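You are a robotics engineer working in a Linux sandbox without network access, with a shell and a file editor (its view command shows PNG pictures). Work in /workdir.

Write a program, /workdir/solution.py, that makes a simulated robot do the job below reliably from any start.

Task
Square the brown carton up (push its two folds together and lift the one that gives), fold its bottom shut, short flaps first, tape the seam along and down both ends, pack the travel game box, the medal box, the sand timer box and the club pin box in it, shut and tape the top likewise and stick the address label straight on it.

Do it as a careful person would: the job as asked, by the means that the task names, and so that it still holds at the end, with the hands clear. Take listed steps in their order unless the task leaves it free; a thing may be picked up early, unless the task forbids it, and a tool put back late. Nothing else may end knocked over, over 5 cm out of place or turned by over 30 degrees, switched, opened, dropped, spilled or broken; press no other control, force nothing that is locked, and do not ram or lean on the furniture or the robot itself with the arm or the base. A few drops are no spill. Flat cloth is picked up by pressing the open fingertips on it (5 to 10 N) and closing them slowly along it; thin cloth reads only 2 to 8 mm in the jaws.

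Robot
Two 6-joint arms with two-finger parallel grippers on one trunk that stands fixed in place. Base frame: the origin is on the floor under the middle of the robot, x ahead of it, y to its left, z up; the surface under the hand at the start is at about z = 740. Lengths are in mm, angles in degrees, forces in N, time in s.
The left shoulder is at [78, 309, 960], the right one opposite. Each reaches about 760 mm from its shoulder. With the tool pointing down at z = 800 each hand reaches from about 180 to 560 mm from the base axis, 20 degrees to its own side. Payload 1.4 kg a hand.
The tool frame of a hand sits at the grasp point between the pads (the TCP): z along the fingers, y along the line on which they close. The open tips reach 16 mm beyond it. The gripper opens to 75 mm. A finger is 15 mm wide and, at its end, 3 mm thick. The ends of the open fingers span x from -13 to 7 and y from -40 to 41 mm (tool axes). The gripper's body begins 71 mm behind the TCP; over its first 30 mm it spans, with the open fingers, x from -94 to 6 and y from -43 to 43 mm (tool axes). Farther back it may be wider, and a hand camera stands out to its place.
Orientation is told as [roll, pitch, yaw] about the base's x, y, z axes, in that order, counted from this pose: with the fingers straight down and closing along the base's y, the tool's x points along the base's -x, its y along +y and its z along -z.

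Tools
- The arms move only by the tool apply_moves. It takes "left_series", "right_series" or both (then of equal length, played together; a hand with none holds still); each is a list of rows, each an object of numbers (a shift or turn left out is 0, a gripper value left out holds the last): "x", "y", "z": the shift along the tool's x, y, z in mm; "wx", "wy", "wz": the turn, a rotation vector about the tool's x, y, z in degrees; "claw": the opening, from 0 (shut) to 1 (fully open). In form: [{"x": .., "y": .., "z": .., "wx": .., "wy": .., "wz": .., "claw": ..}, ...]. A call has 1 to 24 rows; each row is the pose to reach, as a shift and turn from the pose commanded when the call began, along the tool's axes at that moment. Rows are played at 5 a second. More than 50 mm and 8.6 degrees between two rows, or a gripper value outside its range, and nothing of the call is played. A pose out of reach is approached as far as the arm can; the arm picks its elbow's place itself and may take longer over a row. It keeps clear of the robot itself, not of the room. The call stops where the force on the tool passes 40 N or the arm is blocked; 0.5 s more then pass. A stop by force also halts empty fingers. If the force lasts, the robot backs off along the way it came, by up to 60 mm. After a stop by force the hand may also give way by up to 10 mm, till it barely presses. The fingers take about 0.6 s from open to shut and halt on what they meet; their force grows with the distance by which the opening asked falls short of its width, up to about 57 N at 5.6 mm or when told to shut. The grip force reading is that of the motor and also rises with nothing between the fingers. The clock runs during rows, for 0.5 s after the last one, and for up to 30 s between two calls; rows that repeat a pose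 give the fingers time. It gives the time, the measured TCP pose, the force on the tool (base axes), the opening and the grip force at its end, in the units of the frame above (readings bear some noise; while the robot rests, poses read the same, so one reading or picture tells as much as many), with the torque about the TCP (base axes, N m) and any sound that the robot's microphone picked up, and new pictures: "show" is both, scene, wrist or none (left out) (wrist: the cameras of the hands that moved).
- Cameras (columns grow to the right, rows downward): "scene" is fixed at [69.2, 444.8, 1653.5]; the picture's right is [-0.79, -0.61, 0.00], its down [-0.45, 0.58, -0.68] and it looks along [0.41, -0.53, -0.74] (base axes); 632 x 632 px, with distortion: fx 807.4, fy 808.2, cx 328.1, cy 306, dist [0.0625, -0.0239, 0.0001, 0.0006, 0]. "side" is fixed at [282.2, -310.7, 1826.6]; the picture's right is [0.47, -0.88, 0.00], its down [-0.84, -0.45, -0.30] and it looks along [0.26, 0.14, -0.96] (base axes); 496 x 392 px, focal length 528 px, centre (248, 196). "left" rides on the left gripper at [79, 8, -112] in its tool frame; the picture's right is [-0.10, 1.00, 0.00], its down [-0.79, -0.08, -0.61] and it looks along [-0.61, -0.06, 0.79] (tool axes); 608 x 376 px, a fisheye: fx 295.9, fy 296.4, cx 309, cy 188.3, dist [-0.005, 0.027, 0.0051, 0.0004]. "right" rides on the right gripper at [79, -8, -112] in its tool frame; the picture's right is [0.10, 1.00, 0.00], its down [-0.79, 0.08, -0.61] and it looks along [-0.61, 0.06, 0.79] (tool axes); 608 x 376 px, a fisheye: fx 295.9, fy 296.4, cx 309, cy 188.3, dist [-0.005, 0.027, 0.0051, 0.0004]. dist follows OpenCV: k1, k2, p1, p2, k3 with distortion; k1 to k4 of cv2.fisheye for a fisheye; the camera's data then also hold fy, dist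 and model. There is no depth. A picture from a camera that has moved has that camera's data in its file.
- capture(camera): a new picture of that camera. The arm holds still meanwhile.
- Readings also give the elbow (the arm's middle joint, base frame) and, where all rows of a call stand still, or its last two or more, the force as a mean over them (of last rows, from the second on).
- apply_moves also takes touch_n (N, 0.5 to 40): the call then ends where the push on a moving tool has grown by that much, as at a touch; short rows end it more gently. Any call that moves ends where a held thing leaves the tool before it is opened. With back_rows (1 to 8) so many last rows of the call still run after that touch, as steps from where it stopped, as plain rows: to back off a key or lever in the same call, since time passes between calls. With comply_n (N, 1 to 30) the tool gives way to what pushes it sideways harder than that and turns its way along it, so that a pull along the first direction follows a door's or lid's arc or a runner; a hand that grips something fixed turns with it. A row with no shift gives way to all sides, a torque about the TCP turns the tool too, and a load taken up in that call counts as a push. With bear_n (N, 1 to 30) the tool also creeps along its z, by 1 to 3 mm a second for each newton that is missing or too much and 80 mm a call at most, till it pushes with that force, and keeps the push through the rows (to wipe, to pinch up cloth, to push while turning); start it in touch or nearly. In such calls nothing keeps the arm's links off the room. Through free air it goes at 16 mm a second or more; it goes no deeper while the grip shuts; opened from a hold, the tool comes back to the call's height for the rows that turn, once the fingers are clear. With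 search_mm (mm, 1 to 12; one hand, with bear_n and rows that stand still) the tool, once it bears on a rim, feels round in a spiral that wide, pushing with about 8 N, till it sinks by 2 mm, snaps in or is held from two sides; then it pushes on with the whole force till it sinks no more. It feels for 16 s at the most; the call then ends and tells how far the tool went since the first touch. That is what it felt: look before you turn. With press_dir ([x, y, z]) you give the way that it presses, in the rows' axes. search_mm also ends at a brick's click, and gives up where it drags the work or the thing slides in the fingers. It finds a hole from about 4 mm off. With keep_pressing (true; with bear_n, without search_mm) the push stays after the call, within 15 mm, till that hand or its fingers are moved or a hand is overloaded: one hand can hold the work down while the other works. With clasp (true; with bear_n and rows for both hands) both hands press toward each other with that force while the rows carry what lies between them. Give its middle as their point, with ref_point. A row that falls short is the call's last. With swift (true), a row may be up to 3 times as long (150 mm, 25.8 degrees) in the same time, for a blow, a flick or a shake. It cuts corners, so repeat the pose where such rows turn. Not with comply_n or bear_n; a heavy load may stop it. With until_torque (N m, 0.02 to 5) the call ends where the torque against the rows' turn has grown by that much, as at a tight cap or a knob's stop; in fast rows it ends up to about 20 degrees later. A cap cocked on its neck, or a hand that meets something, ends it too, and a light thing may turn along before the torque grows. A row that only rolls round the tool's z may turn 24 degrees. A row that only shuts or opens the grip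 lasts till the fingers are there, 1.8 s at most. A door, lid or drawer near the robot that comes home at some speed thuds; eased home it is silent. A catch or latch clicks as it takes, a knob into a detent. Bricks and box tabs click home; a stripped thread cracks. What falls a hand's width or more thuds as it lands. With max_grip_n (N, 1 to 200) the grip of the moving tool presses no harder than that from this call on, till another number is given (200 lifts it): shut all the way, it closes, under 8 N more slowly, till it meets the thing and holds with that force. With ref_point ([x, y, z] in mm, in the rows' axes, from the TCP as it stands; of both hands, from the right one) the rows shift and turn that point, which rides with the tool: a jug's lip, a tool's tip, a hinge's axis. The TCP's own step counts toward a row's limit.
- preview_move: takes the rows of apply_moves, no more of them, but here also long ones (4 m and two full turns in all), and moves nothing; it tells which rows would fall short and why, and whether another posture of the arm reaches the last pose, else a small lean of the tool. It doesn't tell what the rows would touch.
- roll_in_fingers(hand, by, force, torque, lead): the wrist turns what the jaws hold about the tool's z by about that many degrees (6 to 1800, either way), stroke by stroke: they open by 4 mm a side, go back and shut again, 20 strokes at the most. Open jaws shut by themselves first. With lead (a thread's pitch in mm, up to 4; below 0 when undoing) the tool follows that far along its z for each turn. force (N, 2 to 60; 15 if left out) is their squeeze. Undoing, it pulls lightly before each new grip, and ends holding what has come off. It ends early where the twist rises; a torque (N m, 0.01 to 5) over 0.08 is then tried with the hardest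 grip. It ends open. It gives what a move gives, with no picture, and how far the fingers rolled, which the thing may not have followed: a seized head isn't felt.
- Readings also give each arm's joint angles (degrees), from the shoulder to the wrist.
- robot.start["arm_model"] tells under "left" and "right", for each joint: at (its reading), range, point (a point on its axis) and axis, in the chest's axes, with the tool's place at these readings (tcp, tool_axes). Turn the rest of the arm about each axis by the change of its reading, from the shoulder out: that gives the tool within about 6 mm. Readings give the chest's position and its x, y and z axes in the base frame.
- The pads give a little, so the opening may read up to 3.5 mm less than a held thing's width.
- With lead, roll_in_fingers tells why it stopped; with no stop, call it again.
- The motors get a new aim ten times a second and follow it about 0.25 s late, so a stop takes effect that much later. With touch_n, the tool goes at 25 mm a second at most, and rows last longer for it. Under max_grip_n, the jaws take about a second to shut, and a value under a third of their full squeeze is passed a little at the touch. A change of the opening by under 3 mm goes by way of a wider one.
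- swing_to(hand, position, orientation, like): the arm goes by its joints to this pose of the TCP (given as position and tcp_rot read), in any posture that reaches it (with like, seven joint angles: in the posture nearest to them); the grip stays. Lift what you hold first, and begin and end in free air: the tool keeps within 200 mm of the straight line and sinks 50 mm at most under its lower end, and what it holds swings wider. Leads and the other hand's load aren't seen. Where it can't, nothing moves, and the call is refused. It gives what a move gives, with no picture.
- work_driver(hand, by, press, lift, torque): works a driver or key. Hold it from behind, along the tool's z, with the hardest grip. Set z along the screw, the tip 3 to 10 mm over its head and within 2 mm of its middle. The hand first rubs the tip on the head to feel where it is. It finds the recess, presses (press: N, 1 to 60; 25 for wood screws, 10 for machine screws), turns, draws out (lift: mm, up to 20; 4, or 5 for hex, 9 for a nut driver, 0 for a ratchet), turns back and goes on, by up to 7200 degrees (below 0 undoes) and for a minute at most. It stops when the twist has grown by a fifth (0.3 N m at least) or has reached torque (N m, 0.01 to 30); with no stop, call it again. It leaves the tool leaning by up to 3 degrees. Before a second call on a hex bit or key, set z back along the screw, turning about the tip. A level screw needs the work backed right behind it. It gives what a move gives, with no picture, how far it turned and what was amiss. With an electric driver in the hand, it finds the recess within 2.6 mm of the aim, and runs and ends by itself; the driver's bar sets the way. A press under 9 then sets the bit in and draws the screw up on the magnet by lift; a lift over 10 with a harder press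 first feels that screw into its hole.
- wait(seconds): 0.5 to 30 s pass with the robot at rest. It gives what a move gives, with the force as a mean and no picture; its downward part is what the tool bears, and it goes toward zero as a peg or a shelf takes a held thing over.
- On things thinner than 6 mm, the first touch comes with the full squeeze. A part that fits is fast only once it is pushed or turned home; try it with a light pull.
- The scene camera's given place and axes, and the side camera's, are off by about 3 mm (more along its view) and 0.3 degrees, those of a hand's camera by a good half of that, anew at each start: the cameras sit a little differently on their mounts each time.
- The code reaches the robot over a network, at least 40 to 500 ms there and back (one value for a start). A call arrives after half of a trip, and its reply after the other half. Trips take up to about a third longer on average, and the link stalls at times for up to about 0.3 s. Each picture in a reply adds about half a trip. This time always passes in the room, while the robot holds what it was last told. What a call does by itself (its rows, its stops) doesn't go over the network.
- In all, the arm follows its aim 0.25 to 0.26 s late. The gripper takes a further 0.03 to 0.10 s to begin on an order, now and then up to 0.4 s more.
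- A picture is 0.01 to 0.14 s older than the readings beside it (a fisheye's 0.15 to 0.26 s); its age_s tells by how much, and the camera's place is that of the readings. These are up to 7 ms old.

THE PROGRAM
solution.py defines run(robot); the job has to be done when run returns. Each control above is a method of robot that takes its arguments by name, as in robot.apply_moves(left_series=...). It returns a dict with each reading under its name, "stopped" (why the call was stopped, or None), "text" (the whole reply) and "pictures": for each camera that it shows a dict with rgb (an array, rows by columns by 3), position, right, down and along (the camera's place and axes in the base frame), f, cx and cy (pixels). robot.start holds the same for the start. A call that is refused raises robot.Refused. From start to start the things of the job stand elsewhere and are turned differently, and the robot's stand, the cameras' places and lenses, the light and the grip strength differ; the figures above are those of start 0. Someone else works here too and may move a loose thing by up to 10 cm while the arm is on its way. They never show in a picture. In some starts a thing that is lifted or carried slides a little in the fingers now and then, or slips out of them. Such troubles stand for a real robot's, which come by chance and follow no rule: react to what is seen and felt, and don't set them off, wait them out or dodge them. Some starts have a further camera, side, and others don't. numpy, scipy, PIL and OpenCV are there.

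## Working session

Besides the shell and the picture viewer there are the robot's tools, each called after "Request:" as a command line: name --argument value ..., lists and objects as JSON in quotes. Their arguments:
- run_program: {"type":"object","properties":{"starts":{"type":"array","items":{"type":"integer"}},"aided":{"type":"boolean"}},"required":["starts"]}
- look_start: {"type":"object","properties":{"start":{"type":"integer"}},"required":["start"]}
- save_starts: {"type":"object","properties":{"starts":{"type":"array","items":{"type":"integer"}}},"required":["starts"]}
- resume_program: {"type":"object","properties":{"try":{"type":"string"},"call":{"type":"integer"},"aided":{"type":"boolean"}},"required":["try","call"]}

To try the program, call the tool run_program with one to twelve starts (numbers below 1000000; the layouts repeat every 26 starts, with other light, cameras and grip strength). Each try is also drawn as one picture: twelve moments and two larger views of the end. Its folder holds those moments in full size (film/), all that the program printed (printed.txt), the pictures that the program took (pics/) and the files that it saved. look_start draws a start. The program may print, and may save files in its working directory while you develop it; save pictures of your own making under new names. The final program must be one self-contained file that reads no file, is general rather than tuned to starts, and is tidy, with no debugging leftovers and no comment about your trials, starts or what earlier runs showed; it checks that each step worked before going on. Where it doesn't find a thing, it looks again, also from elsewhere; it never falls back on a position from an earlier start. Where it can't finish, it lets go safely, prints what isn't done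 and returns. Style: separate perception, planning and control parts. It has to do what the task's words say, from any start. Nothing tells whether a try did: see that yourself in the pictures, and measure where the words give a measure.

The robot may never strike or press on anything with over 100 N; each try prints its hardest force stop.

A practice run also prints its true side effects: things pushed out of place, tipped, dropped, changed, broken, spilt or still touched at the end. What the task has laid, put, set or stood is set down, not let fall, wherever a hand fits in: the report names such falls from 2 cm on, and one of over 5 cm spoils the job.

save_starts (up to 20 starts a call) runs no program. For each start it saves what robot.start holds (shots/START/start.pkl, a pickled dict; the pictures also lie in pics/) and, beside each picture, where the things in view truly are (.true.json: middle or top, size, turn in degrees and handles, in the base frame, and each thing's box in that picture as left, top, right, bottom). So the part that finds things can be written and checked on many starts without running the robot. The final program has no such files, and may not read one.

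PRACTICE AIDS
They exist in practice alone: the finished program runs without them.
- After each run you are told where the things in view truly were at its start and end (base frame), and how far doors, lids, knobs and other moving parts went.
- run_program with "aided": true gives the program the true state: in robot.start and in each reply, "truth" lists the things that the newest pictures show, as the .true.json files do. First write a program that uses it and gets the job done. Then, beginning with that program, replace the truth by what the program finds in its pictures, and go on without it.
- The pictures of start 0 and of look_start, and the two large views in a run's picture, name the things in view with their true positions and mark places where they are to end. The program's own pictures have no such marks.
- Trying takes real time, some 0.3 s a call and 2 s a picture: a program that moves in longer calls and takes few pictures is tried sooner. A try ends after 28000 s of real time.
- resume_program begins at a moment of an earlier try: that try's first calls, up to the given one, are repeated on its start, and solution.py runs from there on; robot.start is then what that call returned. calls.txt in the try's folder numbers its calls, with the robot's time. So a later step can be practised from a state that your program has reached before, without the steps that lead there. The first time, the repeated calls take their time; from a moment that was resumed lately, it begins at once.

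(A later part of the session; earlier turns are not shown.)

```bash
cd /workdir; wc -l p/*.py; cat b.sh; cat p/c_perception.py
```

```text
   300 p/a_geometry.py
   263 p/b_things.py
   652 p/c_perception.py
    69 p/d_planning.py
   382 p/e_strokes.py
   327 p/f_placing.py
   218 p/m_control.py
   263 p/x_job.py
   513 p/y_steps.py
    78 p/z_dev.py
  3065 total
#!/bin/bash
# b.sh ; env STOP (last step), STEPS (count), V, R (retry), P (patch file)
cd /workdir
{ cat p/[a-y]_*.py | sed 's/^\( *\)#D /\1/'; echo "STOP, STEPS, VERBOSE, RETRY = ${STOP:-None}, ${STEPS:-None}, ${V:-1}, ${R:-1}"; cat p/z_dev.py; [ -n "$P" ] && cat $P; } > solution.py
python3 -c "import ast;ast.parse(open('/workdir/solution.py').read())" && echo built
# =============================================================================
# PERCEPTION: pictures
# =============================================================================
# Colours by u = log(red / green), v = log(blue / green) and the brightest channel.
COLOURS = {
    "green": lambda u, v, bright: (u < -0.22) & (v < 0.1) & (bright > 25),
    "blue": lambda u, v, bright: (v > 0.18) & (u < 0) & (bright > 25),
    "red": lambda u, v, bright: (u > 0.55) & (u > 0.35 - 0.75 * v) & (bright > 35),
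    "yellow": lambda u, v, bright: (v < -0.68) & (u < 0.08 - 0.23 * v) & (bright > 50),
    "orange": lambda u, v, bright: (v < -0.66) & (u > 0.08 - 0.23 * v) & (u < 0.35 - 0.75 * v) & (bright > 60),
    "brown": lambda u, v, bright: (v < -0.17) & (v > -1.0) & (u > 0.03) & (u < 0.65) & (bright > 25),
    "white": lambda u, v, bright: (np.abs(u) < 0.16) & (np.abs(v) < 0.2) & (bright > 130),
    "black": lambda u, v, bright: (np.abs(u) < 0.3) & (np.abs(v) < 0.4) & (bright < 85),
}
ITEM_COLOURS = {"travel game box": "green", "medal box": "blue", "sand timer box": "yellow", "club pin box": "red"}
DIRECTIONS = 8


class Calibration:
    """The errors of the cameras and the arms as far as they are known, and how firmly they are known.

    Each camera is off its mount by a shift and a turn. Each joint is off its reading by an angle that varies slowly
    with that reading.
    """

    PARTS = {"left": slice(0, 24), "right": slice(24, 48), "scene": slice(48, 54), "side": slice(54, 60)}
    MIDDLE, JOINT_SPREAD = vec(0, 0, 100, 40, 90, 0), vec(1, 1, 1, 2, 2, 3)
    HAND_SPREAD = vec(1.5, 1.5, 3, 0.17, 0.17, 0.17, *JOINT_SPREAD, *[0.55] * 12)
    FIXED_SPREAD = vec(3, 3, 5, 0.3, 0.3, 0.3)

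    def __init__(self):
        self.firmness = np.diag(np.concatenate([self.HAND_SPREAD] * 2 + [self.FIXED_SPREAD] * 2) ** -2)
        self.errors = np.zeros(len(self.firmness))
        self.accepted = self.errors.copy(), self.firmness

    def of(self, camera):
        return self.errors[self.PARTS[camera]]

    def basis(self, q):
        return np.hstack([np.eye(6), np.diag(sin(q - self.MIDDLE)), np.diag(1 - cos(q - self.MIDDLE))])

    def joints(self, hand, q):
        """How far the joints of an arm are off these readings."""
        return self.basis(q) @ self.of(hand)[6:]

    def accept(self):
        self.accepted = self.errors.copy(), self.firmness

    def revert(self):
        self.errors, self.firmness = self.accepted[0].copy(), self.accepted[1]

    def touched(self, hand, q, point, height):
        """Learn from a point of the tool that is known to be at this height."""
        posture, slope = Posture(hand, q + self.joints(hand, q)), 0 * self.errors
        slope[self.PARTS[hand]][6:] = np.radians(posture.levers(point)[:, 2]) @ self.basis(q)
        self.firmness = self.firmness + 2 * np.outer(slope, slope)
        self.errors += np.linalg.solve(self.firmness, 2 * slope * (height - apply(posture.tool, point)[2]))
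        self.accept()


class View:
    """One picture, with its camera and the robot's state when it was taken."""

    def __init__(self, camera, picture, joints, shapes, calibration):
        self.camera, self.joints, self.shapes, self.calibration = camera, joints, shapes, calibration
        self.rgb = np.asarray(picture["rgb"])
        self.size = vec(self.rgb.shape[1], self.rgb.shape[0])
        self.focal, self.centre = vec(picture["f"], picture.get("fy", picture["f"])), vec(picture["cx"], picture["cy"])
        self.dist = np.asarray(picture.get("dist", np.zeros(5)), float)
        self.fisheye = picture.get("model") == "fisheye"
        self.mount = pose(picture["position"], axes(picture["along"], x=picture["right"]))
        if camera in HANDS:
            self.mount = inv(Posture(camera, joints[camera]).tool) @ self.mount
        self.own_error = np.zeros(6)
        self.log = cv2.GaussianBlur(np.log(self.rgb.astype(np.float32) + 20), (0, 0), 1.0)
        self.masks, self.edge_maps = {}, None
        self.update()

    def posture(self, hand, offsets=0.0):
        return Posture(hand, self.joints[hand] + self.calibration.joints(hand, self.joints[hand]) + offsets)

    def camera_pose(self, offsets=0.0):
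        error = self.calibration.of(self.camera)[:6] + self.own_error
        T = self.mount @ pose(error[:3], rotation(error[3:]))
        return self.posture(self.camera, offsets).tool @ T if self.camera in HANDS else T

    def reset(self, own_error=np.zeros(6)):
        self.own_error = own_error
        self.update(remask=False)

    def update(self, remask=True):
        """Follow a change of the calibration."""
        self.T = self.camera_pose()
        self.eye = self.T[:3, 3]
        if remask:
            self.blind = self.robot_mask()

    def project(self, points, T=None):
        """The pixels of points; far outside the picture for what lies behind the camera."""
        T = self.T if T is None else T
        x, y, z = np.moveaxis((points - T[..., None, :3, 3]) @ T[..., :3, :3], -1, 0)
        k = self.dist
        if self.fisheye:
            r = np.hypot(x, y) + 1e-9
            angle = np.arctan2(r, z)
            a2 = np.minimum(angle * angle, 2.0)
            scale = angle * (1 + a2 * (k[0] + a2 * (k[1] + a2 * (k[2] + a2 * k[3])))) / r
            u, v = x * scale, y * scale
        else:
            x, y = x / np.maximum(z, 1.0), y / np.maximum(z, 1.0)
            r2 = np.minimum(x * x + y * y, 1.0)
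            scale = 1 + r2 * (k[0] + r2 * (k[1] + r2 * k[4]))
            u = x * scale + 2 * k[2] * x * y + k[3] * (r2 + 2 * x * x)
            v = y * scale + 2 * k[3] * x * y + k[2] * (r2 + 2 * y * y)
        return np.stack([u, v], -1) * self.focal + self.centre - 0.5

    def pixels_per_mm(self, points):
        return self.focal[0] / norm(points - self.eye)

    def robot_mask(self):
        """Where the robot hides the room, and the picture's rim."""
        mask = np.zeros(self.rgb.shape[:2], np.uint8)
        for hand in HANDS:
            posture, (opening, held) = self.posture(hand), self.shapes[hand]
            for finger in finger_points(opening):
                pixels = self.project(apply(posture.tool, finger[:, :3]))
                if np.all(np.abs(pixels - self.centre) < 1.2 * self.size):
                    cv2.fillConvexPoly(mask, cv2.convexHull(pixels.astype(np.int32)), 1)
            balls = np.vstack([placed(posture.tool, np.vstack([palm_balls(hand, opening), held])), posture.balls()])
            balls = balls[(balls[:, :3] - self.eye) @ self.T[:3, 2] > balls[:, 3]]
            radii = (balls[:, 3] + (2 if hand == self.camera else 10)) * self.pixels_per_mm(balls[:, :3])
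            for pixel, radius in zip(self.project(balls[:, :3]), radii):
                cv2.circle(mask, (int(pixel[0]), int(pixel[1])), int(1.1 * radius), 1, -1)
        if self.fisheye:
            mask[cv2.erode(np.uint8(self.rgb.max(2) < 12), np.ones((7, 7), np.uint8)) > 0] = 1
        mask[[0, -1]] = mask[:, [0, -1]] = 1
        return cv2.dilate(mask, np.ones((11, 11), np.uint8)) > 0

    def lookup(self, pixels):
        """Rows and columns of pixels, and which of them show the room."""
        index = np.clip(pixels + 0.5, 0, self.size - 1).astype(np.int32)
        rows, columns = index[..., 1], index[..., 0]
        return rows, columns, ~self.blind[rows, columns]

    def coloured(self, colour):
        if colour not in self.masks:
            smooth = cv2.GaussianBlur(self.rgb, (0, 0), 1.0).astype(np.float32)
            red, green, blue = np.moveaxis(np.log(smooth + 5), -1, 0)
            mask = np.uint8(COLOURS[colour](red - green, blue - green, smooth.max(2)))
            self.masks[colour] = cv2.morphologyEx(mask, cv2.MORPH_CLOSE, np.ones((7, 7), np.uint8)) > 0
        return self.masks[colour]

    def edge_distances(self):
        """For each direction, how far each pixel is from an edge that runs that way."""
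        if self.edge_maps is None:
            dx, dy = (cv2.Sobel(self.log, cv2.CV_32F, a, b) * 125 for a, b in ((1, 0), (0, 1)))
            edges = cv2.Canny(dx.astype(np.int16), dy.astype(np.int16), 18, 32, L2gradient=True) > 0
            across = np.degrees(np.arctan2(2 * (dx * dy).sum(2), (dx * dx - dy * dy).sum(2))) / 2
            self.edge_maps = np.stack([
                np.uint8(np.minimum(250, cv2.distanceTransform(
                    np.uint8(~edges | (np.abs(wrap(across - 180 * k / DIRECTIONS, 180)) > 22)), cv2.DIST_L2, 3) * 4))
                for k in range(DIRECTIONS)])
        return self.edge_maps

    def normals(self, points, directions):
        """In the picture, the unit normals of edges through these points."""
        run = unit(self.project(points + directions) - self.project(points))
        return np.stack([run[:, 1], -run[:, 0]], -1)

    def edge_score(self, pixels, normals, slack):
        """How well edges expected at these pixels (a set or a stack of sets) are borne out, within slack pixels."""
        rows, columns, seen = self.lookup(pixels)
        kind = np.round(np.arctan2(normals[:, 1], normals[:, 0]) / math.pi * DIRECTIONS).astype(int) % DIRECTIONS
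        miss = self.edge_distances()[kind, rows, columns] / (4 * slack)
        return (seen * (np.maximum(0, 1 - miss * miss) - 0.25)).sum(-1)

    def colour_score(self, pixels, colour):
        rows, columns, seen = self.lookup(pixels)
        return (seen * (self.coloured(colour)[rows, columns] - 0.5)).sum(-1)

    def nearest_edges(self, pixels, normals, radius):
        """How far along its normal the best edge lies from each pixel; NaN where there is none."""
        steps = np.arange(-radius - 1.5, radius + 1.6, 0.5)
        line = pixels[:, None] + normals[:, None] * steps[:, None]
        sideways = normals[:, None, ::-1] * [1, -1]
        profile = sum(cv2.remap(self.log, np.float32(line + aside * sideways), None, cv2.INTER_LINEAR,
                                borderMode=cv2.BORDER_REPLICATE) for aside in (-1.5, 0, 1.5)) / 3
        strength = norm(profile[:, 4:] - profile[:, :-4])
        before, here, after = strength[:, :-2], strength[:, 1:-1], strength[:, 2:]
        steps = steps[3:-3]
        peaks = (here >= before) & (here > after) & (here > 0.055) & self.lookup(line[:, 3:-3])[2]
        merit = peaks * np.minimum(here, 0.2) * np.exp(-(steps / radius) ** 2)
        best = np.arange(len(pixels)), merit.argmax(1)
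        fraction = (before - after)[best] / np.minimum((before - 2 * here + after)[best], -1e-6)
        return np.where(merit[best] > 0, steps[best[1]] + 0.25 * fraction, np.nan)


# =============================================================================
# PERCEPTION: matching shapes to pictures
# =============================================================================
def box_outline(box, eye, step):
    """Points and directions, in a box's frame, along the edges that show from the eye."""
    eye, half = apply(inv(box.T), eye), box.half
    points, directions = [np.zeros((0, 3))], [np.zeros((0, 3))]
    if box.round:
        radial = level(np.arange(0, 360, math.degrees(step / half[0])))
        for end in (-1, 1):
            shown = radial[(radial @ eye > half[0]) | (end * eye[2] > half[2])]
            if end * eye[2] > 0 or half[2] > 4:
                points.append(shown * half[0] + end * half[2] * Z)
                directions.append(np.cross(Z, shown))
        return np.vstack(points), np.vstack(directions)
    for k, sign_i, sign_j in itertools.product(range(3), (-1, 1), (-1, 1)):
        i, j, count = (k + 1) % 3, (k + 2) % 3, int(2 * half[k] / step)
        faces = int(sign_i * eye[i] > half[i]) + int(sign_j * eye[j] > half[j])
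        if count > 1 and (faces == 1 or (faces == 2 and min(half[i], half[j]) > 4)):
            line = np.tile(half, (count, 1))
            line[:, k] *= (2 * np.arange(count) + 1) / count - 1
            line[:, [i, j]] *= sign_i, sign_j
            points.append(line)
            directions.append(np.tile(np.eye(3)[k], (count, 1)))
    return np.vstack(points), np.vstack(directions)


def hidden(boxes, eye, points):
    """Which points some box hides from the eye."""
    frames = np.array([box.T for box in boxes])
    halves = np.array([box.half * ([0.8, 0.8, 1] if box.round else 1) - 0.15 for box in boxes])[:, None]
    start = (eye - frames[:, None, :3, 3]) @ frames[:, :3, :3]
    way = (points - eye) @ frames[:, :3, :3] + 1e-9
    a, b = (-halves - start) / way, (halves - start) / way
    enter, leave = np.minimum(a, b).max(2), np.maximum(a, b).min(2)
    return np.any((enter < leave) & (enter < 0.999) & (leave > 0), 0)


Outline = namedtuple("Outline", "points directions parts")


def outline(thing, view, screens=(), pitch=7.0):
    """The visible edges of a thing, sampled about every pitch pixels. Screens are boxes that may hide them."""
    boxes = thing.boxes()
    edges = [box_outline(box, view.eye, np.clip(pitch / view.pixels_per_mm(box.T[:3, 3]), 3, 2 * pitch)) for box in boxes]
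    points = np.vstack([apply(box.T, p) for box, (p, _) in zip(boxes, edges)])
    directions = np.vstack([d @ box.T[:3, :3].T for box, (_, d) in zip(boxes, edges)])
    parts = np.concatenate([np.full(len(p), i) for i, (p, _) in enumerate(edges)])
    shown = ~hidden([*boxes, *screens], view.eye, points)
    for i, box in enumerate(boxes):
        if not box.round:
            shown &= (parts == i) | np.any(np.abs(apply(inv(box.T), points)) > box.half + 0.3, 1)
    return Outline(points[shown], directions[shown], parts[shown])


def paint(thing):
    """Points on a thing, by the colour that they should have."""
    def patch(half, z=0.0, count=5):
        x, y = grid(*[np.linspace(-h, h, count) for h in half])
        return np.column_stack([x, y, z + 0 * x])

    if isinstance(thing, Item):
        spots = {ITEM_COLOURS[thing.name]: patch(thing.size[:2] / 2 - 4, thing.size[2] / 2 - 2)}
    elif isinstance(thing, Gun):
        ring = Gun.ROLL + 24 * Z + 46 * level(np.arange(0, 360, 20))
        spots = {"orange": ring, "red": np.vstack([Gun.HANDLE + patch((55, 4), 12), Gun.ROLL + patch((18, 18), 25, 3)])}
    elif isinstance(thing, Label):
        beside = [[x, y, -1] for x in range(0, 90, 15) for y in (-46, 46)] + [[70, y, -1] for y in range(-30, 31, 12)]
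        spots = {"white": patch(Label.HALF[:2] - 4), "black": np.array(beside, float)}
    else:
        spots = {"brown": np.vstack([apply(box.T, patch(0.7 * box.half[:2], count=2)) for box in thing.parts()])}
< truncated lines 286-382 >
...ts, directions, owners = outline(thing, view, screens)
        seen = view.lookup(view.project(points))[2] & (True if parts is None else np.isin(owners, parts))
        if seen.any():
            miss = view.nearest_edges(view.project(points[seen]), view.normals(points[seen], directions[seen]), 4)
            found += np.sum(np.abs(miss) < 1.2 + 0.8 * view.pixels_per_mm(points[seen]))
            visible += seen.sum()
    return found / max(visible, 1), visible


def align(hand, things, views):
    """A first guess at an arm's joint errors: those that put the things' outlines on the edges in its views."""
    views = [view for view in views if view.camera == hand]
    outlines = [[np.vstack(field) for field in zip(*(outline(thing, view, pitch=12.0)[:2] for thing in things))]
                for view in views]
    random = np.random.default_rng(0)
    mean, covariance = np.zeros(6), np.diag((1.5 * Calibration.JOINT_SPREAD) ** 2)
    for slack, count in ((16, 2000), (12, 600), (9, 400), (7, 300), (5, 300), (4, 300)):
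        errors = random.multivariate_normal(mean, covariance, count)
        total = sum(view.edge_score(view.project(points, view.camera_pose(errors)), view.normals(points, directions), slack)
                    for view, (points, directions) in zip(views, outlines))
        elite = errors[np.argsort(-total)[:25]]
        mean, covariance = elite.mean(0), 1.3 * np.cov(elite.T)
    views[0].calibration.of(hand)[6:12] += mean


# =============================================================================
# PERCEPTION: finding things
# =============================================================================
FINE = (7, 5, 4, 3, 3)


def map_points(height):
    x, y = np.meshgrid(MAP_X, MAP_Y, indexing="ij")
    return np.stack([x, y, np.full(x.shape, height)], -1)


def colour_map(views, colour, height, screens=()):
    """Over the table at this height: the share of the views that show the colour; NaN where none sees."""
    hits = looks = 0
    points = map_points(height)
    for view in views:
        rows, columns, seen = view.lookup(view.project(points))
        if screens:
            seen[seen] = ~hidden([box._replace(half=box.half + 5, round=False) for box in screens], view.eye, points[seen])
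        hits, looks = hits + (seen & view.coloured(colour)[rows, columns]), looks + seen
    return np.where(looks > 0, hits / np.maximum(looks, 1), np.nan)


def peaks(chart, size, count):
    """The middles of the strongest blobs of about this size in a map."""
    smooth = cv2.GaussianBlur(np.float32(np.nan_to_num(chart)), (0, 0), size / 3 / CELL)
    top = (smooth == cv2.dilate(smooth, np.ones((9, 9), np.uint8))) & (smooth > max(0.08, 0.4 * smooth.max()))
    return [(MAP_X[i], MAP_Y[j]) for i, j in np.argwhere(top)[np.argsort(-smooth[top])[:count]]]


def tint(thing, views, screens=()):
    """The share of the visible spots on a thing that have its colours."""
    hits = looks = 0
    for view, (colour, points) in itertools.product(views, paint(thing).items()):
        rows, columns, seen = view.lookup(view.project(points))
        if screens:
            seen &= ~hidden(screens, view.eye, points)
        hits, looks = hits + (seen & view.coloured(colour)[rows, columns]).sum(), looks + seen.sum()
    return hits / max(looks, 1)


def evidence(thing, views, screens, least):
    """How much speaks for a thing (0 if too little does), and the share of its outline that is borne out."""
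    share, visible = support(thing, views, screens)
    coloured = tint(thing, views, screens) > (0.1 if share > 0.8 else 0.33)          # a gloss can wash a colour out
    return visible * (share - 0.35) * (share > least and visible > 15 and coloured), share


def confirmed(guesses, views, reach, turns, screens=()):
    """The best match near the guesses, refined; None if the views do not bear it out."""
    matches = sorted((sweep(guess, views, reach, 4, turns, screens) for guess in guesses), key=lambda match: -match[1])
    best, most, rivals = None, 0, 1
    for match, _ in matches:
        thing, = refine([match], [match.spread()], views, FINE, screens)
        merit, share = evidence(thing, views, screens, 0.5)
        best, most = (thing, merit) if merit > most else (best, most)
        if best and (share > 0.9 or not rivals):
            break
        rivals -= bool(best)
    return best


def find_flat_carton(views):
    """The flat carton, anywhere on the table, with its longer top wall on the right."""
    middle = Carton(460, -240, -60)
    carton, _ = sweep(middle, views, 260, 13, range(-75, 76, 6))
    return confirmed([carton], views, 16, range(-6, 7, 2))


def find_gun(views, screens=(), floors=()):
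    top = TABLE + 2 * Gun.HEIGHT - 5
    hub, roll = (np.nan_to_num(colour_map(views, colour, top)) for colour in ("red", "orange"))
    chart = cv2.GaussianBlur(hub, (0, 0), 4) * cv2.GaussianBlur(roll, (0, 0), 8) * 8
    guesses = []
    for x, y in peaks(chart, 30, 2) + peaks(np.maximum(hub, roll) ** 2, 90, 1 if floors else 0):
        for down in Gun.DOWNS if floors else Gun.DOWNS[:1]:
            guesses.append(best_of([Gun.fallen(down, x, y, yaw) for yaw in range(0, 360, 4)], views, 8, screens))
    return confirmed(guesses, views, 20 if floors else 12, (-6, -3, 0, 3, 6), screens=screens)


def find_label(views, screens=()):
    height = TABLE + Label.HEIGHT
    white, black = (np.nan_to_num(colour_map(views, colour, height)) for colour in ("white", "black"))
    wood = np.nan_to_num(colour_map(views, "brown", height))
    chart = 40 * np.prod([cv2.GaussianBlur(m, (0, 0), size) for m, size in ((white, 4), (black, 10), (wood, 22))], 0)
    guesses = [sweep(Label(on_table(x, y, height, 0)), views, 40, 8, range(-60, 61, 8), screens)[0]
               for x, y in peaks(chart, 30, 3)]
    return confirmed(guesses, views, 8, (-4, -2, 0, 2, 4), screens)


def find_item(name, views, screens=(), floors=()):
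    a, b, c = Item.SIZES[name]
    guesses = []
    for size, floor in itertools.product({(a, b, c), (a, c, b), (b, c, a)} if floors else [(a, b, c)], floors or [TABLE]):
        for x, y in peaks(colour_map(views, ITEM_COLOURS[name], floor + size[2] - 10, screens), size[1], 2):
            item = Item(name, on_table(x, y, floor + size[2] / 2, 0), size)
            item, _ = sweep(item, views, 30, 6, range(0, 180, 10), screens)
            guesses += [item, item.nudged({"rz": 90})]
    return confirmed(guesses, views, 4, (-4, 0, 4), screens=screens)


def find(name, views, screens=(), floors=()):
    """The gun, the label or an item, anywhere on the table; None if it is not to be seen.

    For a thing that may have fallen, and so may lie any way up, floors gives the heights of what it may lie on.
    """
    if name == LABEL:
        return find_label(views, screens)
    return find_gun(views, screens, floors) if name == GUN else find_item(name, views, screens, floors)


def shows_label(label, views):
    """The share of the label that is in view and white, in the view that shows the most."""
    x, y = grid(range(-16, 37, 13), (-18, 0, 18))
    rows_columns_seen = [view.lookup(view.project(apply(label.T, np.column_stack([x, y, 0 * x])))) for view in views]
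    return max(np.mean(seen & view.coloured("white")[rows, columns]) for view, (rows, columns, seen) in zip(views, rows_columns_seen))


def shows_tape(carton, views):
    """Whether most of what shows of the seam has a deeper colour, on both sides, than the board farther out."""
    def depth(view, across):
        rows, columns, seen = view.lookup(view.project(lid_point(carton, along, side * across)))
        return np.where(seen, view.log[rows, columns, 0] - view.log[rows, columns, 2], np.nan)

    along, side = grid(range(-90, 91, 20), (-1, 1))
    gain = np.fmax.reduce([depth(view, 12) - depth(view, 50) for view in views])
    return np.sum(gain > 0.28) > np.sum(gain <= 0.28)


def rescan(carton, loose, views, screens):
    """The carton with each of its loose angles, in turn, at another of its values if the views clearly show that."""
    for key, values in loose.items():
        options = [carton] + [carton.skewed(a) if key == "skew" else carton.bent({key: a}) for a in values]
        merits = vec(*[scores(option, views, np.zeros((1, 3)), 3, screens)[0] for option in options])
        carton = options[merits.argmax()] if merits.max() > merits[0] + 5 else carton
    return carton


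def candidates(guesses, views, screens, loose):
    """Groups of rough matches, each with the trust that it deserves: as expected, at another skew, and moved."""
    def near(guess):
        return sweep(guess, views, 16, 4, range(-8, 9, 4), screens)[0]

    yield 1.3, [near(guess) for guess in guesses]
    if "skew" in loose:
        matches = [sweep(guesses[0].skewed(skew), views, 132, 11, (-6, 0, 6), screens) for skew in loose["skew"]]
        yield 1.15, [near(match) for match, _ in sorted(matches, key=lambda match: -match[1])[:3]]
    yield 1.0, [near(sweep(guess, views, 135, 9, range(-42, 43, 6), screens)[0]) for guess in guesses]


def locate(guesses, views, screens=(), loose=None):
    """A thing close to one of the guesses or, if it has been moved, a hand's length from there; None if it is not.

    loose gives the values that its angles may have, as far as they are not known.
    """
    loose, best, most = loose or {}, None, 0
    for trust, matches in candidates(guesses, views, screens, loose):
        for match in matches:
            for view in views:
                view.reset()
            thing, = refine([match], [match.spread(loose)], views, (10, 8) * bool(match.angles) + FINE, screens)
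            other = rescan(thing, loose, views, screens)
            if other is not thing:
                thing, = refine([other], [other.spread(loose)], views, FINE, screens)
            merit, share = evidence(thing, views, screens, thing.LEAST_SUPPORT)
            #D log(f"   locate {trust} {thing.centre} {thing.yaw:.1f} support {share:.2f}/{merit:.0f} tint {tint(thing, views, screens):.2f}", {k if k == "skew" else k[0]: round(thing.angles[k]) for k in thing.spread(loose) if k not in RIGID})
            if trust * merit > most:
                best, most, errors = thing, trust * merit, [view.own_error for view in views]
                sure = share > thing.LEAST_SUPPORT + 0.17
        if best and sure:
            break
    if best:
        for view, error in zip(views, errors):
            view.reset(error)
    return best


def learn_from(things, spreads, views, screens=()):
    """Fit the calibration along with things that were found, and keep it if the views then agree well."""
    calibration = views[0].calibration
    fitted = refine(things, spreads, views, (4, 4, 3, 3), screens, calibrate=True)
    if support(fitted[0], views, screens)[0] > 0.6:
        calibration.accept()
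        return fitted
    calibration.revert()
    return things


def locate_close(thing, views, screens):
    """A thing as a hand's camera has it from close by, at any height. That takes out what is left of the arm's errors."""
    def fitted(shift):
        for view in views:
            view.reset()
        match, = refine([thing.changed(T=shifted(thing.T, shift))], [{**thing.spread(), "z": 8.0}], views, FINE, screens)
        share, visible = support(match, views, screens)
        return (share - 0.002 * abs(match.centre[2] - thing.centre[2])) * (visible > 25), match

    shifts = [0 * Z, *np.outer((-20, -10, 10, 20), unit(thing.centre - views[0].eye)), *np.outer((-12, -6, 6, 12), Z)]
    share, match = max(map(fitted, shifts), key=lambda pair: pair[0])
    #D log(f"   close {share:.2f}", match.centre - thing.centre)
    return match if share > 0.72 and abs(match.centre[2] - thing.centre[2]) < 20 else thing


def locate_held(thing, tool, views):
    """A thing between the fingers: where it is meant to be, unless it has clearly slid along them or turned."""
    def fitted(guess, spread):
        for view in views:
            view.reset()
        match, = refine([guess], [dict.fromkeys(RIGID, spread)], views, FINE)
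        return match, support(match, views)[0]

    kept, share = fitted(thing, 1.5)
    #D log(f"   held as meant: {share:.2f}")
    if share > 0.8:
        return kept
    x, z = grid(*[range(-24, 25, 4)] * 2)
    shifts = np.column_stack([x, 0 * x, z]) @ tool[:3, :3].T
    turns = np.arange(-32, 33, 4)
    options = [thing.changed(T=tool @ pose(R=rotation(turn * Y)) @ inv(tool) @ thing.T) for turn in turns]
    table = np.array([scores(option, views, shifts, 3) for option in options]) - 0.15 * np.add.outer(np.abs(turns), norm(shifts))
    table[np.outer(np.abs(turns), norm(shifts)) > 50] = -np.inf        # both at once are hard to tell from neither
    if isinstance(thing, Gun) and share > 0.55:                        # its roll's depth under the camera hardly shows
        table[turns != 0] = table[:, z != 0] = -np.inf
    i, j = np.unravel_index(table.argmax(), table.shape)
    slid, better = fitted(options[i].changed(T=shifted(options[i].T, shifts[j])), 2.0)
    #D log(f"   held: turn {turns[i]} shift {x[j]},{z[j]} support {better:.2f}")
    return slid if better > max(0.68, share + 0.15) else kept if share > 0.6 else thing


def find_table(views, screens):
    """The table's front edge, where its top is bare, and what stands at its back."""
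    share = colour_map(views, "brown", TABLE, screens)
    bare = cv2.morphologyEx(np.uint8(~(share < 0.6)), cv2.MORPH_OPEN, np.ones((3, 3), np.uint8)) > 0
    ahead = (MAP_Y > -550) & (MAP_Y < 250)
    edge = MAP_X[np.argmax((share[:, ahead] > 0.5).sum(1) > 1.5 * (share[:, ahead] < 0.5).sum(1) + 10)]
    over_table = bare[(MAP_X > edge + 20) & (MAP_X < edge + 200)].mean(0) > 0.7
    covered = cv2.blur(np.float32((share < 0.7) & over_table), (5, 5)) > 0.5
    standing = cv2.morphologyEx(np.uint8(covered), cv2.MORPH_OPEN, np.ones((7, 15), np.uint8)) * (MAP_X > edge + 200)[:, None]
    walls = []
    for first in range(0, len(MAP_Y), 10):
        rows = standing[:, first:first + 10].any(1)
        if rows.any():
            walls.append(Box(pose([MAP_X[rows.argmax()] + 150, MAP_Y[first] + 22.5, TABLE]), vec(155, 30, 260)))
    return Table(edge, bare, walls)


def calibrate(views):
    """Fit the arms' and cameras' errors to views of the flat carton from many sides; give the carton."""
    views[0].calibration.revert()
    fixed = [view for view in views if view.camera not in HANDS]
    carton = find_flat_carton(fixed) or find_flat_carton(views)
    if carton is None:
        return None
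    for hand in HANDS:
        align(hand, [carton], views)
    for radii in ((12, 9, 7), (7, 5, 4, 3)):
        for view in views:
            view.update()
        carton, = refine([carton], [carton.spread()], views, radii, calibrate=True)
    agreed = all(support(carton, [view for view in views if view.camera == hand])[0] > 0.6 for hand in HANDS)
    return carton if agreed else None
```

```bash
cd /workdir; cat p/x_job.py
```

```text
# =============================================================================
# THE JOB: looking, picking and placing
# =============================================================================
# Joint angles from which the hands' cameras see the table from many sides. The first of each is its rest.
SURVEY = {
    "left": np.array([[8, -31, 126, 65, 80, -25], [-24, -39, 147, 69, 35, 62], [34, 51, 57, 43, 50, 74],
                      [42, -2, 134, 10, 113, -39], [45, -36, 145, 41, 103, 64]], float),
    "right": np.array([[7, -28, 125, 59, 88, 19], [-4, -22, 131, 42, 55, -25], [-1, -26, 130, 54, 57, 47],
                       [-1, 33, 79, 55, 108, -1], [80, -16, 141, 54, 142, -83]], float)}
UNSEEN = [TRUNK, Box(pose([0, 0, TABLE]), vec(2000, 2000, 100)), Box(pose([1150, 0, TABLE]), vec(500, 2000, 300))]
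ANY_SKEW, ANY_FLAP = range(10, 131, 8), range(-20, 101, 5)
Held = namedtuple("Held", "name grasp width")


def flaps(walls, values=ANY_FLAP):
    return {(wall, UPPER): values for wall in walls}


class Workplace:
    """Keeps track of the things on the table and in the hands."""

    def __init__(self, robot):
        self.calibration = Calibration()
        self.arms = Arms(robot, self.calibration)
        self.table = Table(0.0, None, UNSEEN)
        self.things, self.packed, self.held = {}, {}, {}
        self.doubts = {}                                        # for a thing: other states that it may be in
        self.lost = set()                                       # things that are to be searched for
        self.homes = {}                                         # things as they lay when they were first taken

    @property
    def carton(self):
        return self.things[CARTON]

    def screens(self, *without):
        """The boxes of what stands on the table."""
        without += tuple(held.name for held in self.held.values() if held.name != LABEL)
        return [box for name, thing in self.things.items() if name not in without for box in thing.obstacles()]

    def boxes(self, *without):
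        return [TRUNK, TABLE_TOP] + self.table.walls + self.screens(*without)

    def look_around(self, offset):
        """Views of the table from many sides, with the arms' joints off their usual angles by this much."""
        def visit(hand, q):
            self.arms.travel(hand, Aim(Posture(hand, q).tool), UNSEEN, opening=0)

        for hand in HANDS:
            visit(hand, SURVEY[hand][0] + offset)
        views = self.arms.look("scene", "side", *HANDS)
        for hand in HANDS:
            for q in SURVEY[hand][1:]:
                visit(hand, q + offset)
                views += self.arms.look(hand)
            visit(hand, SURVEY[hand][0])
        return views

    def survey(self):
        """Learn the arms' and cameras' errors, and find everything."""
        for offset in (0, 8, -8):
            views = self.look_around(offset * vec(1, 0, 0, 0, 1, 3))
            things = {CARTON: calibrate(views)}
            for names in ((GUN, LABEL), Item.SIZES) if things[CARTON] else ():
                screens = [box for thing in things.values() if thing for box in thing.obstacles()] * (GUN in things)
                things.update({name: find(name, views, screens) for name in names})
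            #D for name, thing in things.items(): log(name, thing and (thing.centre, round(thing.yaw, 1)))
            if all(things.values()):
                break
        else:
            raise Trouble("not to be seen: " + ", ".join(name for name, thing in things.items() if not thing))
        self.things = dict(zip(things, learn_from(list(things.values()), [thing.spread() for thing in things.values()], views)))
        self.table = find_table(views, self.screens())
        #D log("edge", self.table.edge, "walls", [int(w.T[0, 3] - 155) for w in self.table.walls], self.calibration.of("left")[:12], self.calibration.of("right")[:12])

    def watch(self, target, hands=HANDS, aside=30.0, span=330.0):
        """Take those of the hands that are empty to where their cameras see a place."""
        for hand in (hand for hand in hands if hand not in self.held):
            way = mix(level(heading(target - ARM_BASE[hand]) - SIDE[hand] * aside), -Z, 50)
            aim = viewpoint(hand, target, way, span, self.arms.joints(hand), self.boxes(), self.arms.balls(OTHER[hand]))
            self.place_hands({hand: aim}, {hand: FULL_OPENING})

    def withdraw(self, hand):
        """Take a hand back to its own side."""
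        self.arms.travel(hand, Aim(Posture(hand, PARKED).tool), self.boxes())

    def observe(self, name, loose=None, cameras=("scene", *HANDS)):
        """Find a thing anew, and tell how far it is from where it was expected."""
        known, views, screens = self.things[name], self.arms.look(*cameras), self.screens(name)
        found = locate([known, *self.doubts.get(name, [])], views, screens, loose)
        #D log("   truth", truth_of(name))
        if found is None:
            self.lost.add(name)
            raise Trouble(f"the {name} is not where it was")
        self.lost.discard(name)
        if not any(self.arms.aim[hand].force.any() for hand in HANDS):
            found, = learn_from([found], [found.spread(loose or ())], views, screens)
            #D log(f"   learnt {found.centre} {found.yaw:.1f} {support(found, views, screens)[0]:.2f}", [round(found.angles[k]) for k in loose or ()])
        self.things[name], self.doubts[name] = found, []
        return distance(found.T, known.T) + 2 * abs(wrap(found.yaw - known.yaw))

    def search(self, name, loose=None):
        """Look for a thing from several sides: for the carton near where it was, for others all over the table."""
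        floors = [TABLE, TABLE + 2 * BOARD, *[item.centre[2] + item.rise for item in self.packed.values()]]
        cameras, views = ("scene", "side", *HANDS), []
        for aside, span in ((30, 360), (-5, 420), (60, 420)):
            for hand in HANDS:
                with contextlib.suppress(Trouble):
                    self.watch(self.things[name].centre, [hand], aside, span)
            with contextlib.suppress(Trouble):
                if name == CARTON:
                    return self.observe(name, loose, cameras)
                views += self.arms.look(*cameras)
                found = find(name, views, self.screens(name), floors)
                #D log("   search", found and (found.centre, found.yaw, found.rest[2, :3], getattr(found, "size", "")), truth_of(name))
                if found:
                    self.things[name] = found
                    return self.lost.discard(name)
        raise Trouble(f"the {name} is not to be seen")

    def back_off(self):
        """Stop pressing, and draw each hand back the way that leaves it the most room."""
        arms = self.arms
        arms.let_up()
        for hand in HANDS:
            if hand not in self.held and 2 < arms.opening(hand) < 40:
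                with contextlib.suppress(Stopped):
                    arms.grip(hand, 44)
            T = arms.tool(hand)
            ways = unit(np.array([mix(-T[:3, 2], Z, share) for share in vec(0, 30, 60, 90)]))
            goals = shifted(T, 35 * ways)
            q = joint_angles(hand, goals)
            goals, q = goals[joint_margin(q) > 1], q[joint_margin(q) > 1]
            if len(q):
                room = room_of(hand, q, arms.shape(hand), self.boxes(), arms.balls(OTHER[hand]))
                with contextlib.suppress(Stopped):
                    arms.move({hand: Aim(goals[room.argmax()])}, step=12, rest=1)

    def place_hands(self, aims, openings):
        """Take hands to their aims, each when the other is out of its way."""
        def blocked(hand):
            arm = whole_arm(hand, joint_angles(hand, aims[hand].T), self.arms.shape(hand, openings[hand]))
            return room_to_balls(arm, self.arms.balls(OTHER[hand])) < (15 if len(aims) > 1 else 50)

        def make_way(hand):
            if not self.arms.aim[OTHER[hand]].force.any():
                self.withdraw(OTHER[hand])

        order = sorted(aims, key=blocked)
        if blocked(order[0]):
            make_way(order[0])
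        try:
            for hand in order:
                self.arms.travel(hand, aims[hand], self.boxes(), openings[hand])
        except NoWay:
            make_way(hand)
            for hand in sorted(aims, key=lambda other: other != hand):
                self.arms.travel(hand, aims[hand], self.boxes(), openings[hand])

    def approach(self, name, aims, openings, loose=None, cameras=None):
        """Take hands to their aims near a thing, and make sure that it is still there."""
        self.place_hands(aims, openings)
        if self.observe(name, loose, ("scene", *(cameras or aims))) > 25:
            raise Trouble(f"the {name} has moved")

    def seen_by(self, hand, name):
        """The pose of a thing as a hand close to it has it. The gun's height does not show from there."""
        thing = self.things[name]
        return thing.T if name == GUN else locate_close(thing, self.arms.look(hand), self.screens(name)).T

    def pick(self, name, hand, grasp, width, seize=None):
        arms, seize = self.arms, grasp if seize is None else seize
        turned_by = angle_between(grasp, seize)
        opening = min(FULL_OPENING, width + 26 + turned_by / 2)
        self.approach(name, {hand: Aim(shifted(self.things[name].T @ seize, 50 * Z))}, {hand: opening})
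        self.homes.setdefault(name, self.things[name])
        aim = Aim(self.seen_by(hand, name) @ seize)
        arms.settle({hand: aim.off(36 * Z)})
        arms.move({hand: aim}, step=12, rest=1)
        #D log("   pick miss", arms.miss(hand))
        if arms.miss(hand)[2] < -7:
            raise Trouble(f"the fingers do not get round the {name}")
        arms.grip(hand, 0, 200 if name == GUN else 30)
        #D log("   width", arms.opening(hand), width)
        if not -6 < arms.opening(hand) - width < 4 + turned_by / 2:
            arms.grip(hand, opening)
            raise Trouble(f"the {name} is not between the fingers")
        self.hold(hand, Held(name, grasp, width))
        arms.move({hand: aim.off(50 * Z)}, step=15)

    def hold(self, hand, held):
        thing, into_tool = self.things[held.name], inv(held.grasp)
        self.held[hand] = held
        self.arms.load[hand] = Load(placed(into_tool, body(thing)), thing.WEIGHT, apply(into_tool, thing.MASS_CENTRE))

    def check_held(self, hand):
        if self.arms.opening(hand) < self.held[hand].width - 8:
            name, grasp, _ = self.held.pop(hand)
            thing, way = self.things[name], (self.arms.tool(hand) @ inv(grasp))[:3, 3] - self.things[name].centre
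            self.things[name], self.arms.load[hand] = thing.changed(T=shifted(thing.T, way * [1, 1, 0])), Load()
            self.lost.add(name)
            raise Trouble(f"the {name} has slipped out")

    def check_grasp(self, hand):
        """See how the held thing sits in the fingers now."""
        self.check_held(hand)
        arms, held = self.arms, self.held[hand]
        thing = self.things[held.name].changed(T=arms.tool(hand) @ inv(held.grasp))
        thing = locate_held(thing, arms.tool(hand), arms.look(hand, bare=True))
        #D log("   truth", truth_of(held.name), "seen", thing and (thing.centre, inv(held.grasp) @ inv(thing.T) @ arms.tool(hand) @ vec(0, 0, 0, 1), rotation_vector(inv(held.grasp) @ inv(thing.T) @ arms.tool(hand))))
        self.hold(hand, held._replace(grasp=inv(thing.T) @ arms.tool(hand)))

    def put(self, hand, path, spare=20.0, into=None):
        """Take the held thing down a path of poses, let it go, and go back the same way. The path may lead into a thing."""
        arms, name = self.arms, self.held[hand].name
        above = {hand: Aim(path[0] @ self.held[hand].grasp)}
        if into:
            path = inv(self.things[into].T) @ path
            self.approach(into, above, {hand: None}, cameras=HANDS)
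            path = self.things[into].T @ path
        else:
            self.place_hands(above, {hand: None})
        self.check_grasp(hand)
        aims = [Aim(T @ self.held[hand].grasp) for T in path]
        arms.settle({hand: aims[0]})
        for aim in aims[1:-1]:
            arms.servo({hand: aim}, step=15)
        for _ in range(3):                                      # on down, until it rests on something
            arms.move({hand: aims[-1].pressing(-(2.5 + arms.load[hand].weight) * Z)}, step=10, rest=1)
            #D log("   put miss", arms.miss(hand))
            if arms.miss(hand)[2] < 3:
                break
            aims[-1] = aims[-1].off(-min(8, arms.miss(hand)[2]) * Z)
        self.check_held(hand)
        self.things[name] = self.things[name].changed(T=path[-1])
        arms.load[hand] = Load()
        arms.move({hand: aims[-1]})
        arms.grip(hand, min(FULL_OPENING, self.held.pop(hand).width + spare))
        arms.move({hand: aims[-2::-1]}, step=15)

    def carry(self, name, transfer, **options):
        self.pick(name, transfer.hand, transfer.grasp, transfer.width, transfer.seize)
        self.put(transfer.hand, transfer.path, **options)

    def shift(self, name, transfer):
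        self.carry(name, transfer)
        try:
            self.observe(name, cameras=("scene", transfer.hand))
        except Trouble:
            self.search(name)

    def put_back(self, hand):
        """Put the held thing down where it was taken."""
        T = self.things[self.held[hand].name].T
        self.put(hand, np.array([shifted(T, 45 * Z), T]))

    def clear(self, zones):
        """Take the items out of some zones."""
        for name in [*Item.SIZES] * 3:
            item = self.things.get(name)
            if item and room_to_boxes(placed(item.T, body(item)), zones) < 0:
                self.shift(name, parking(item, self.table, self.boxes(name), zones))
```

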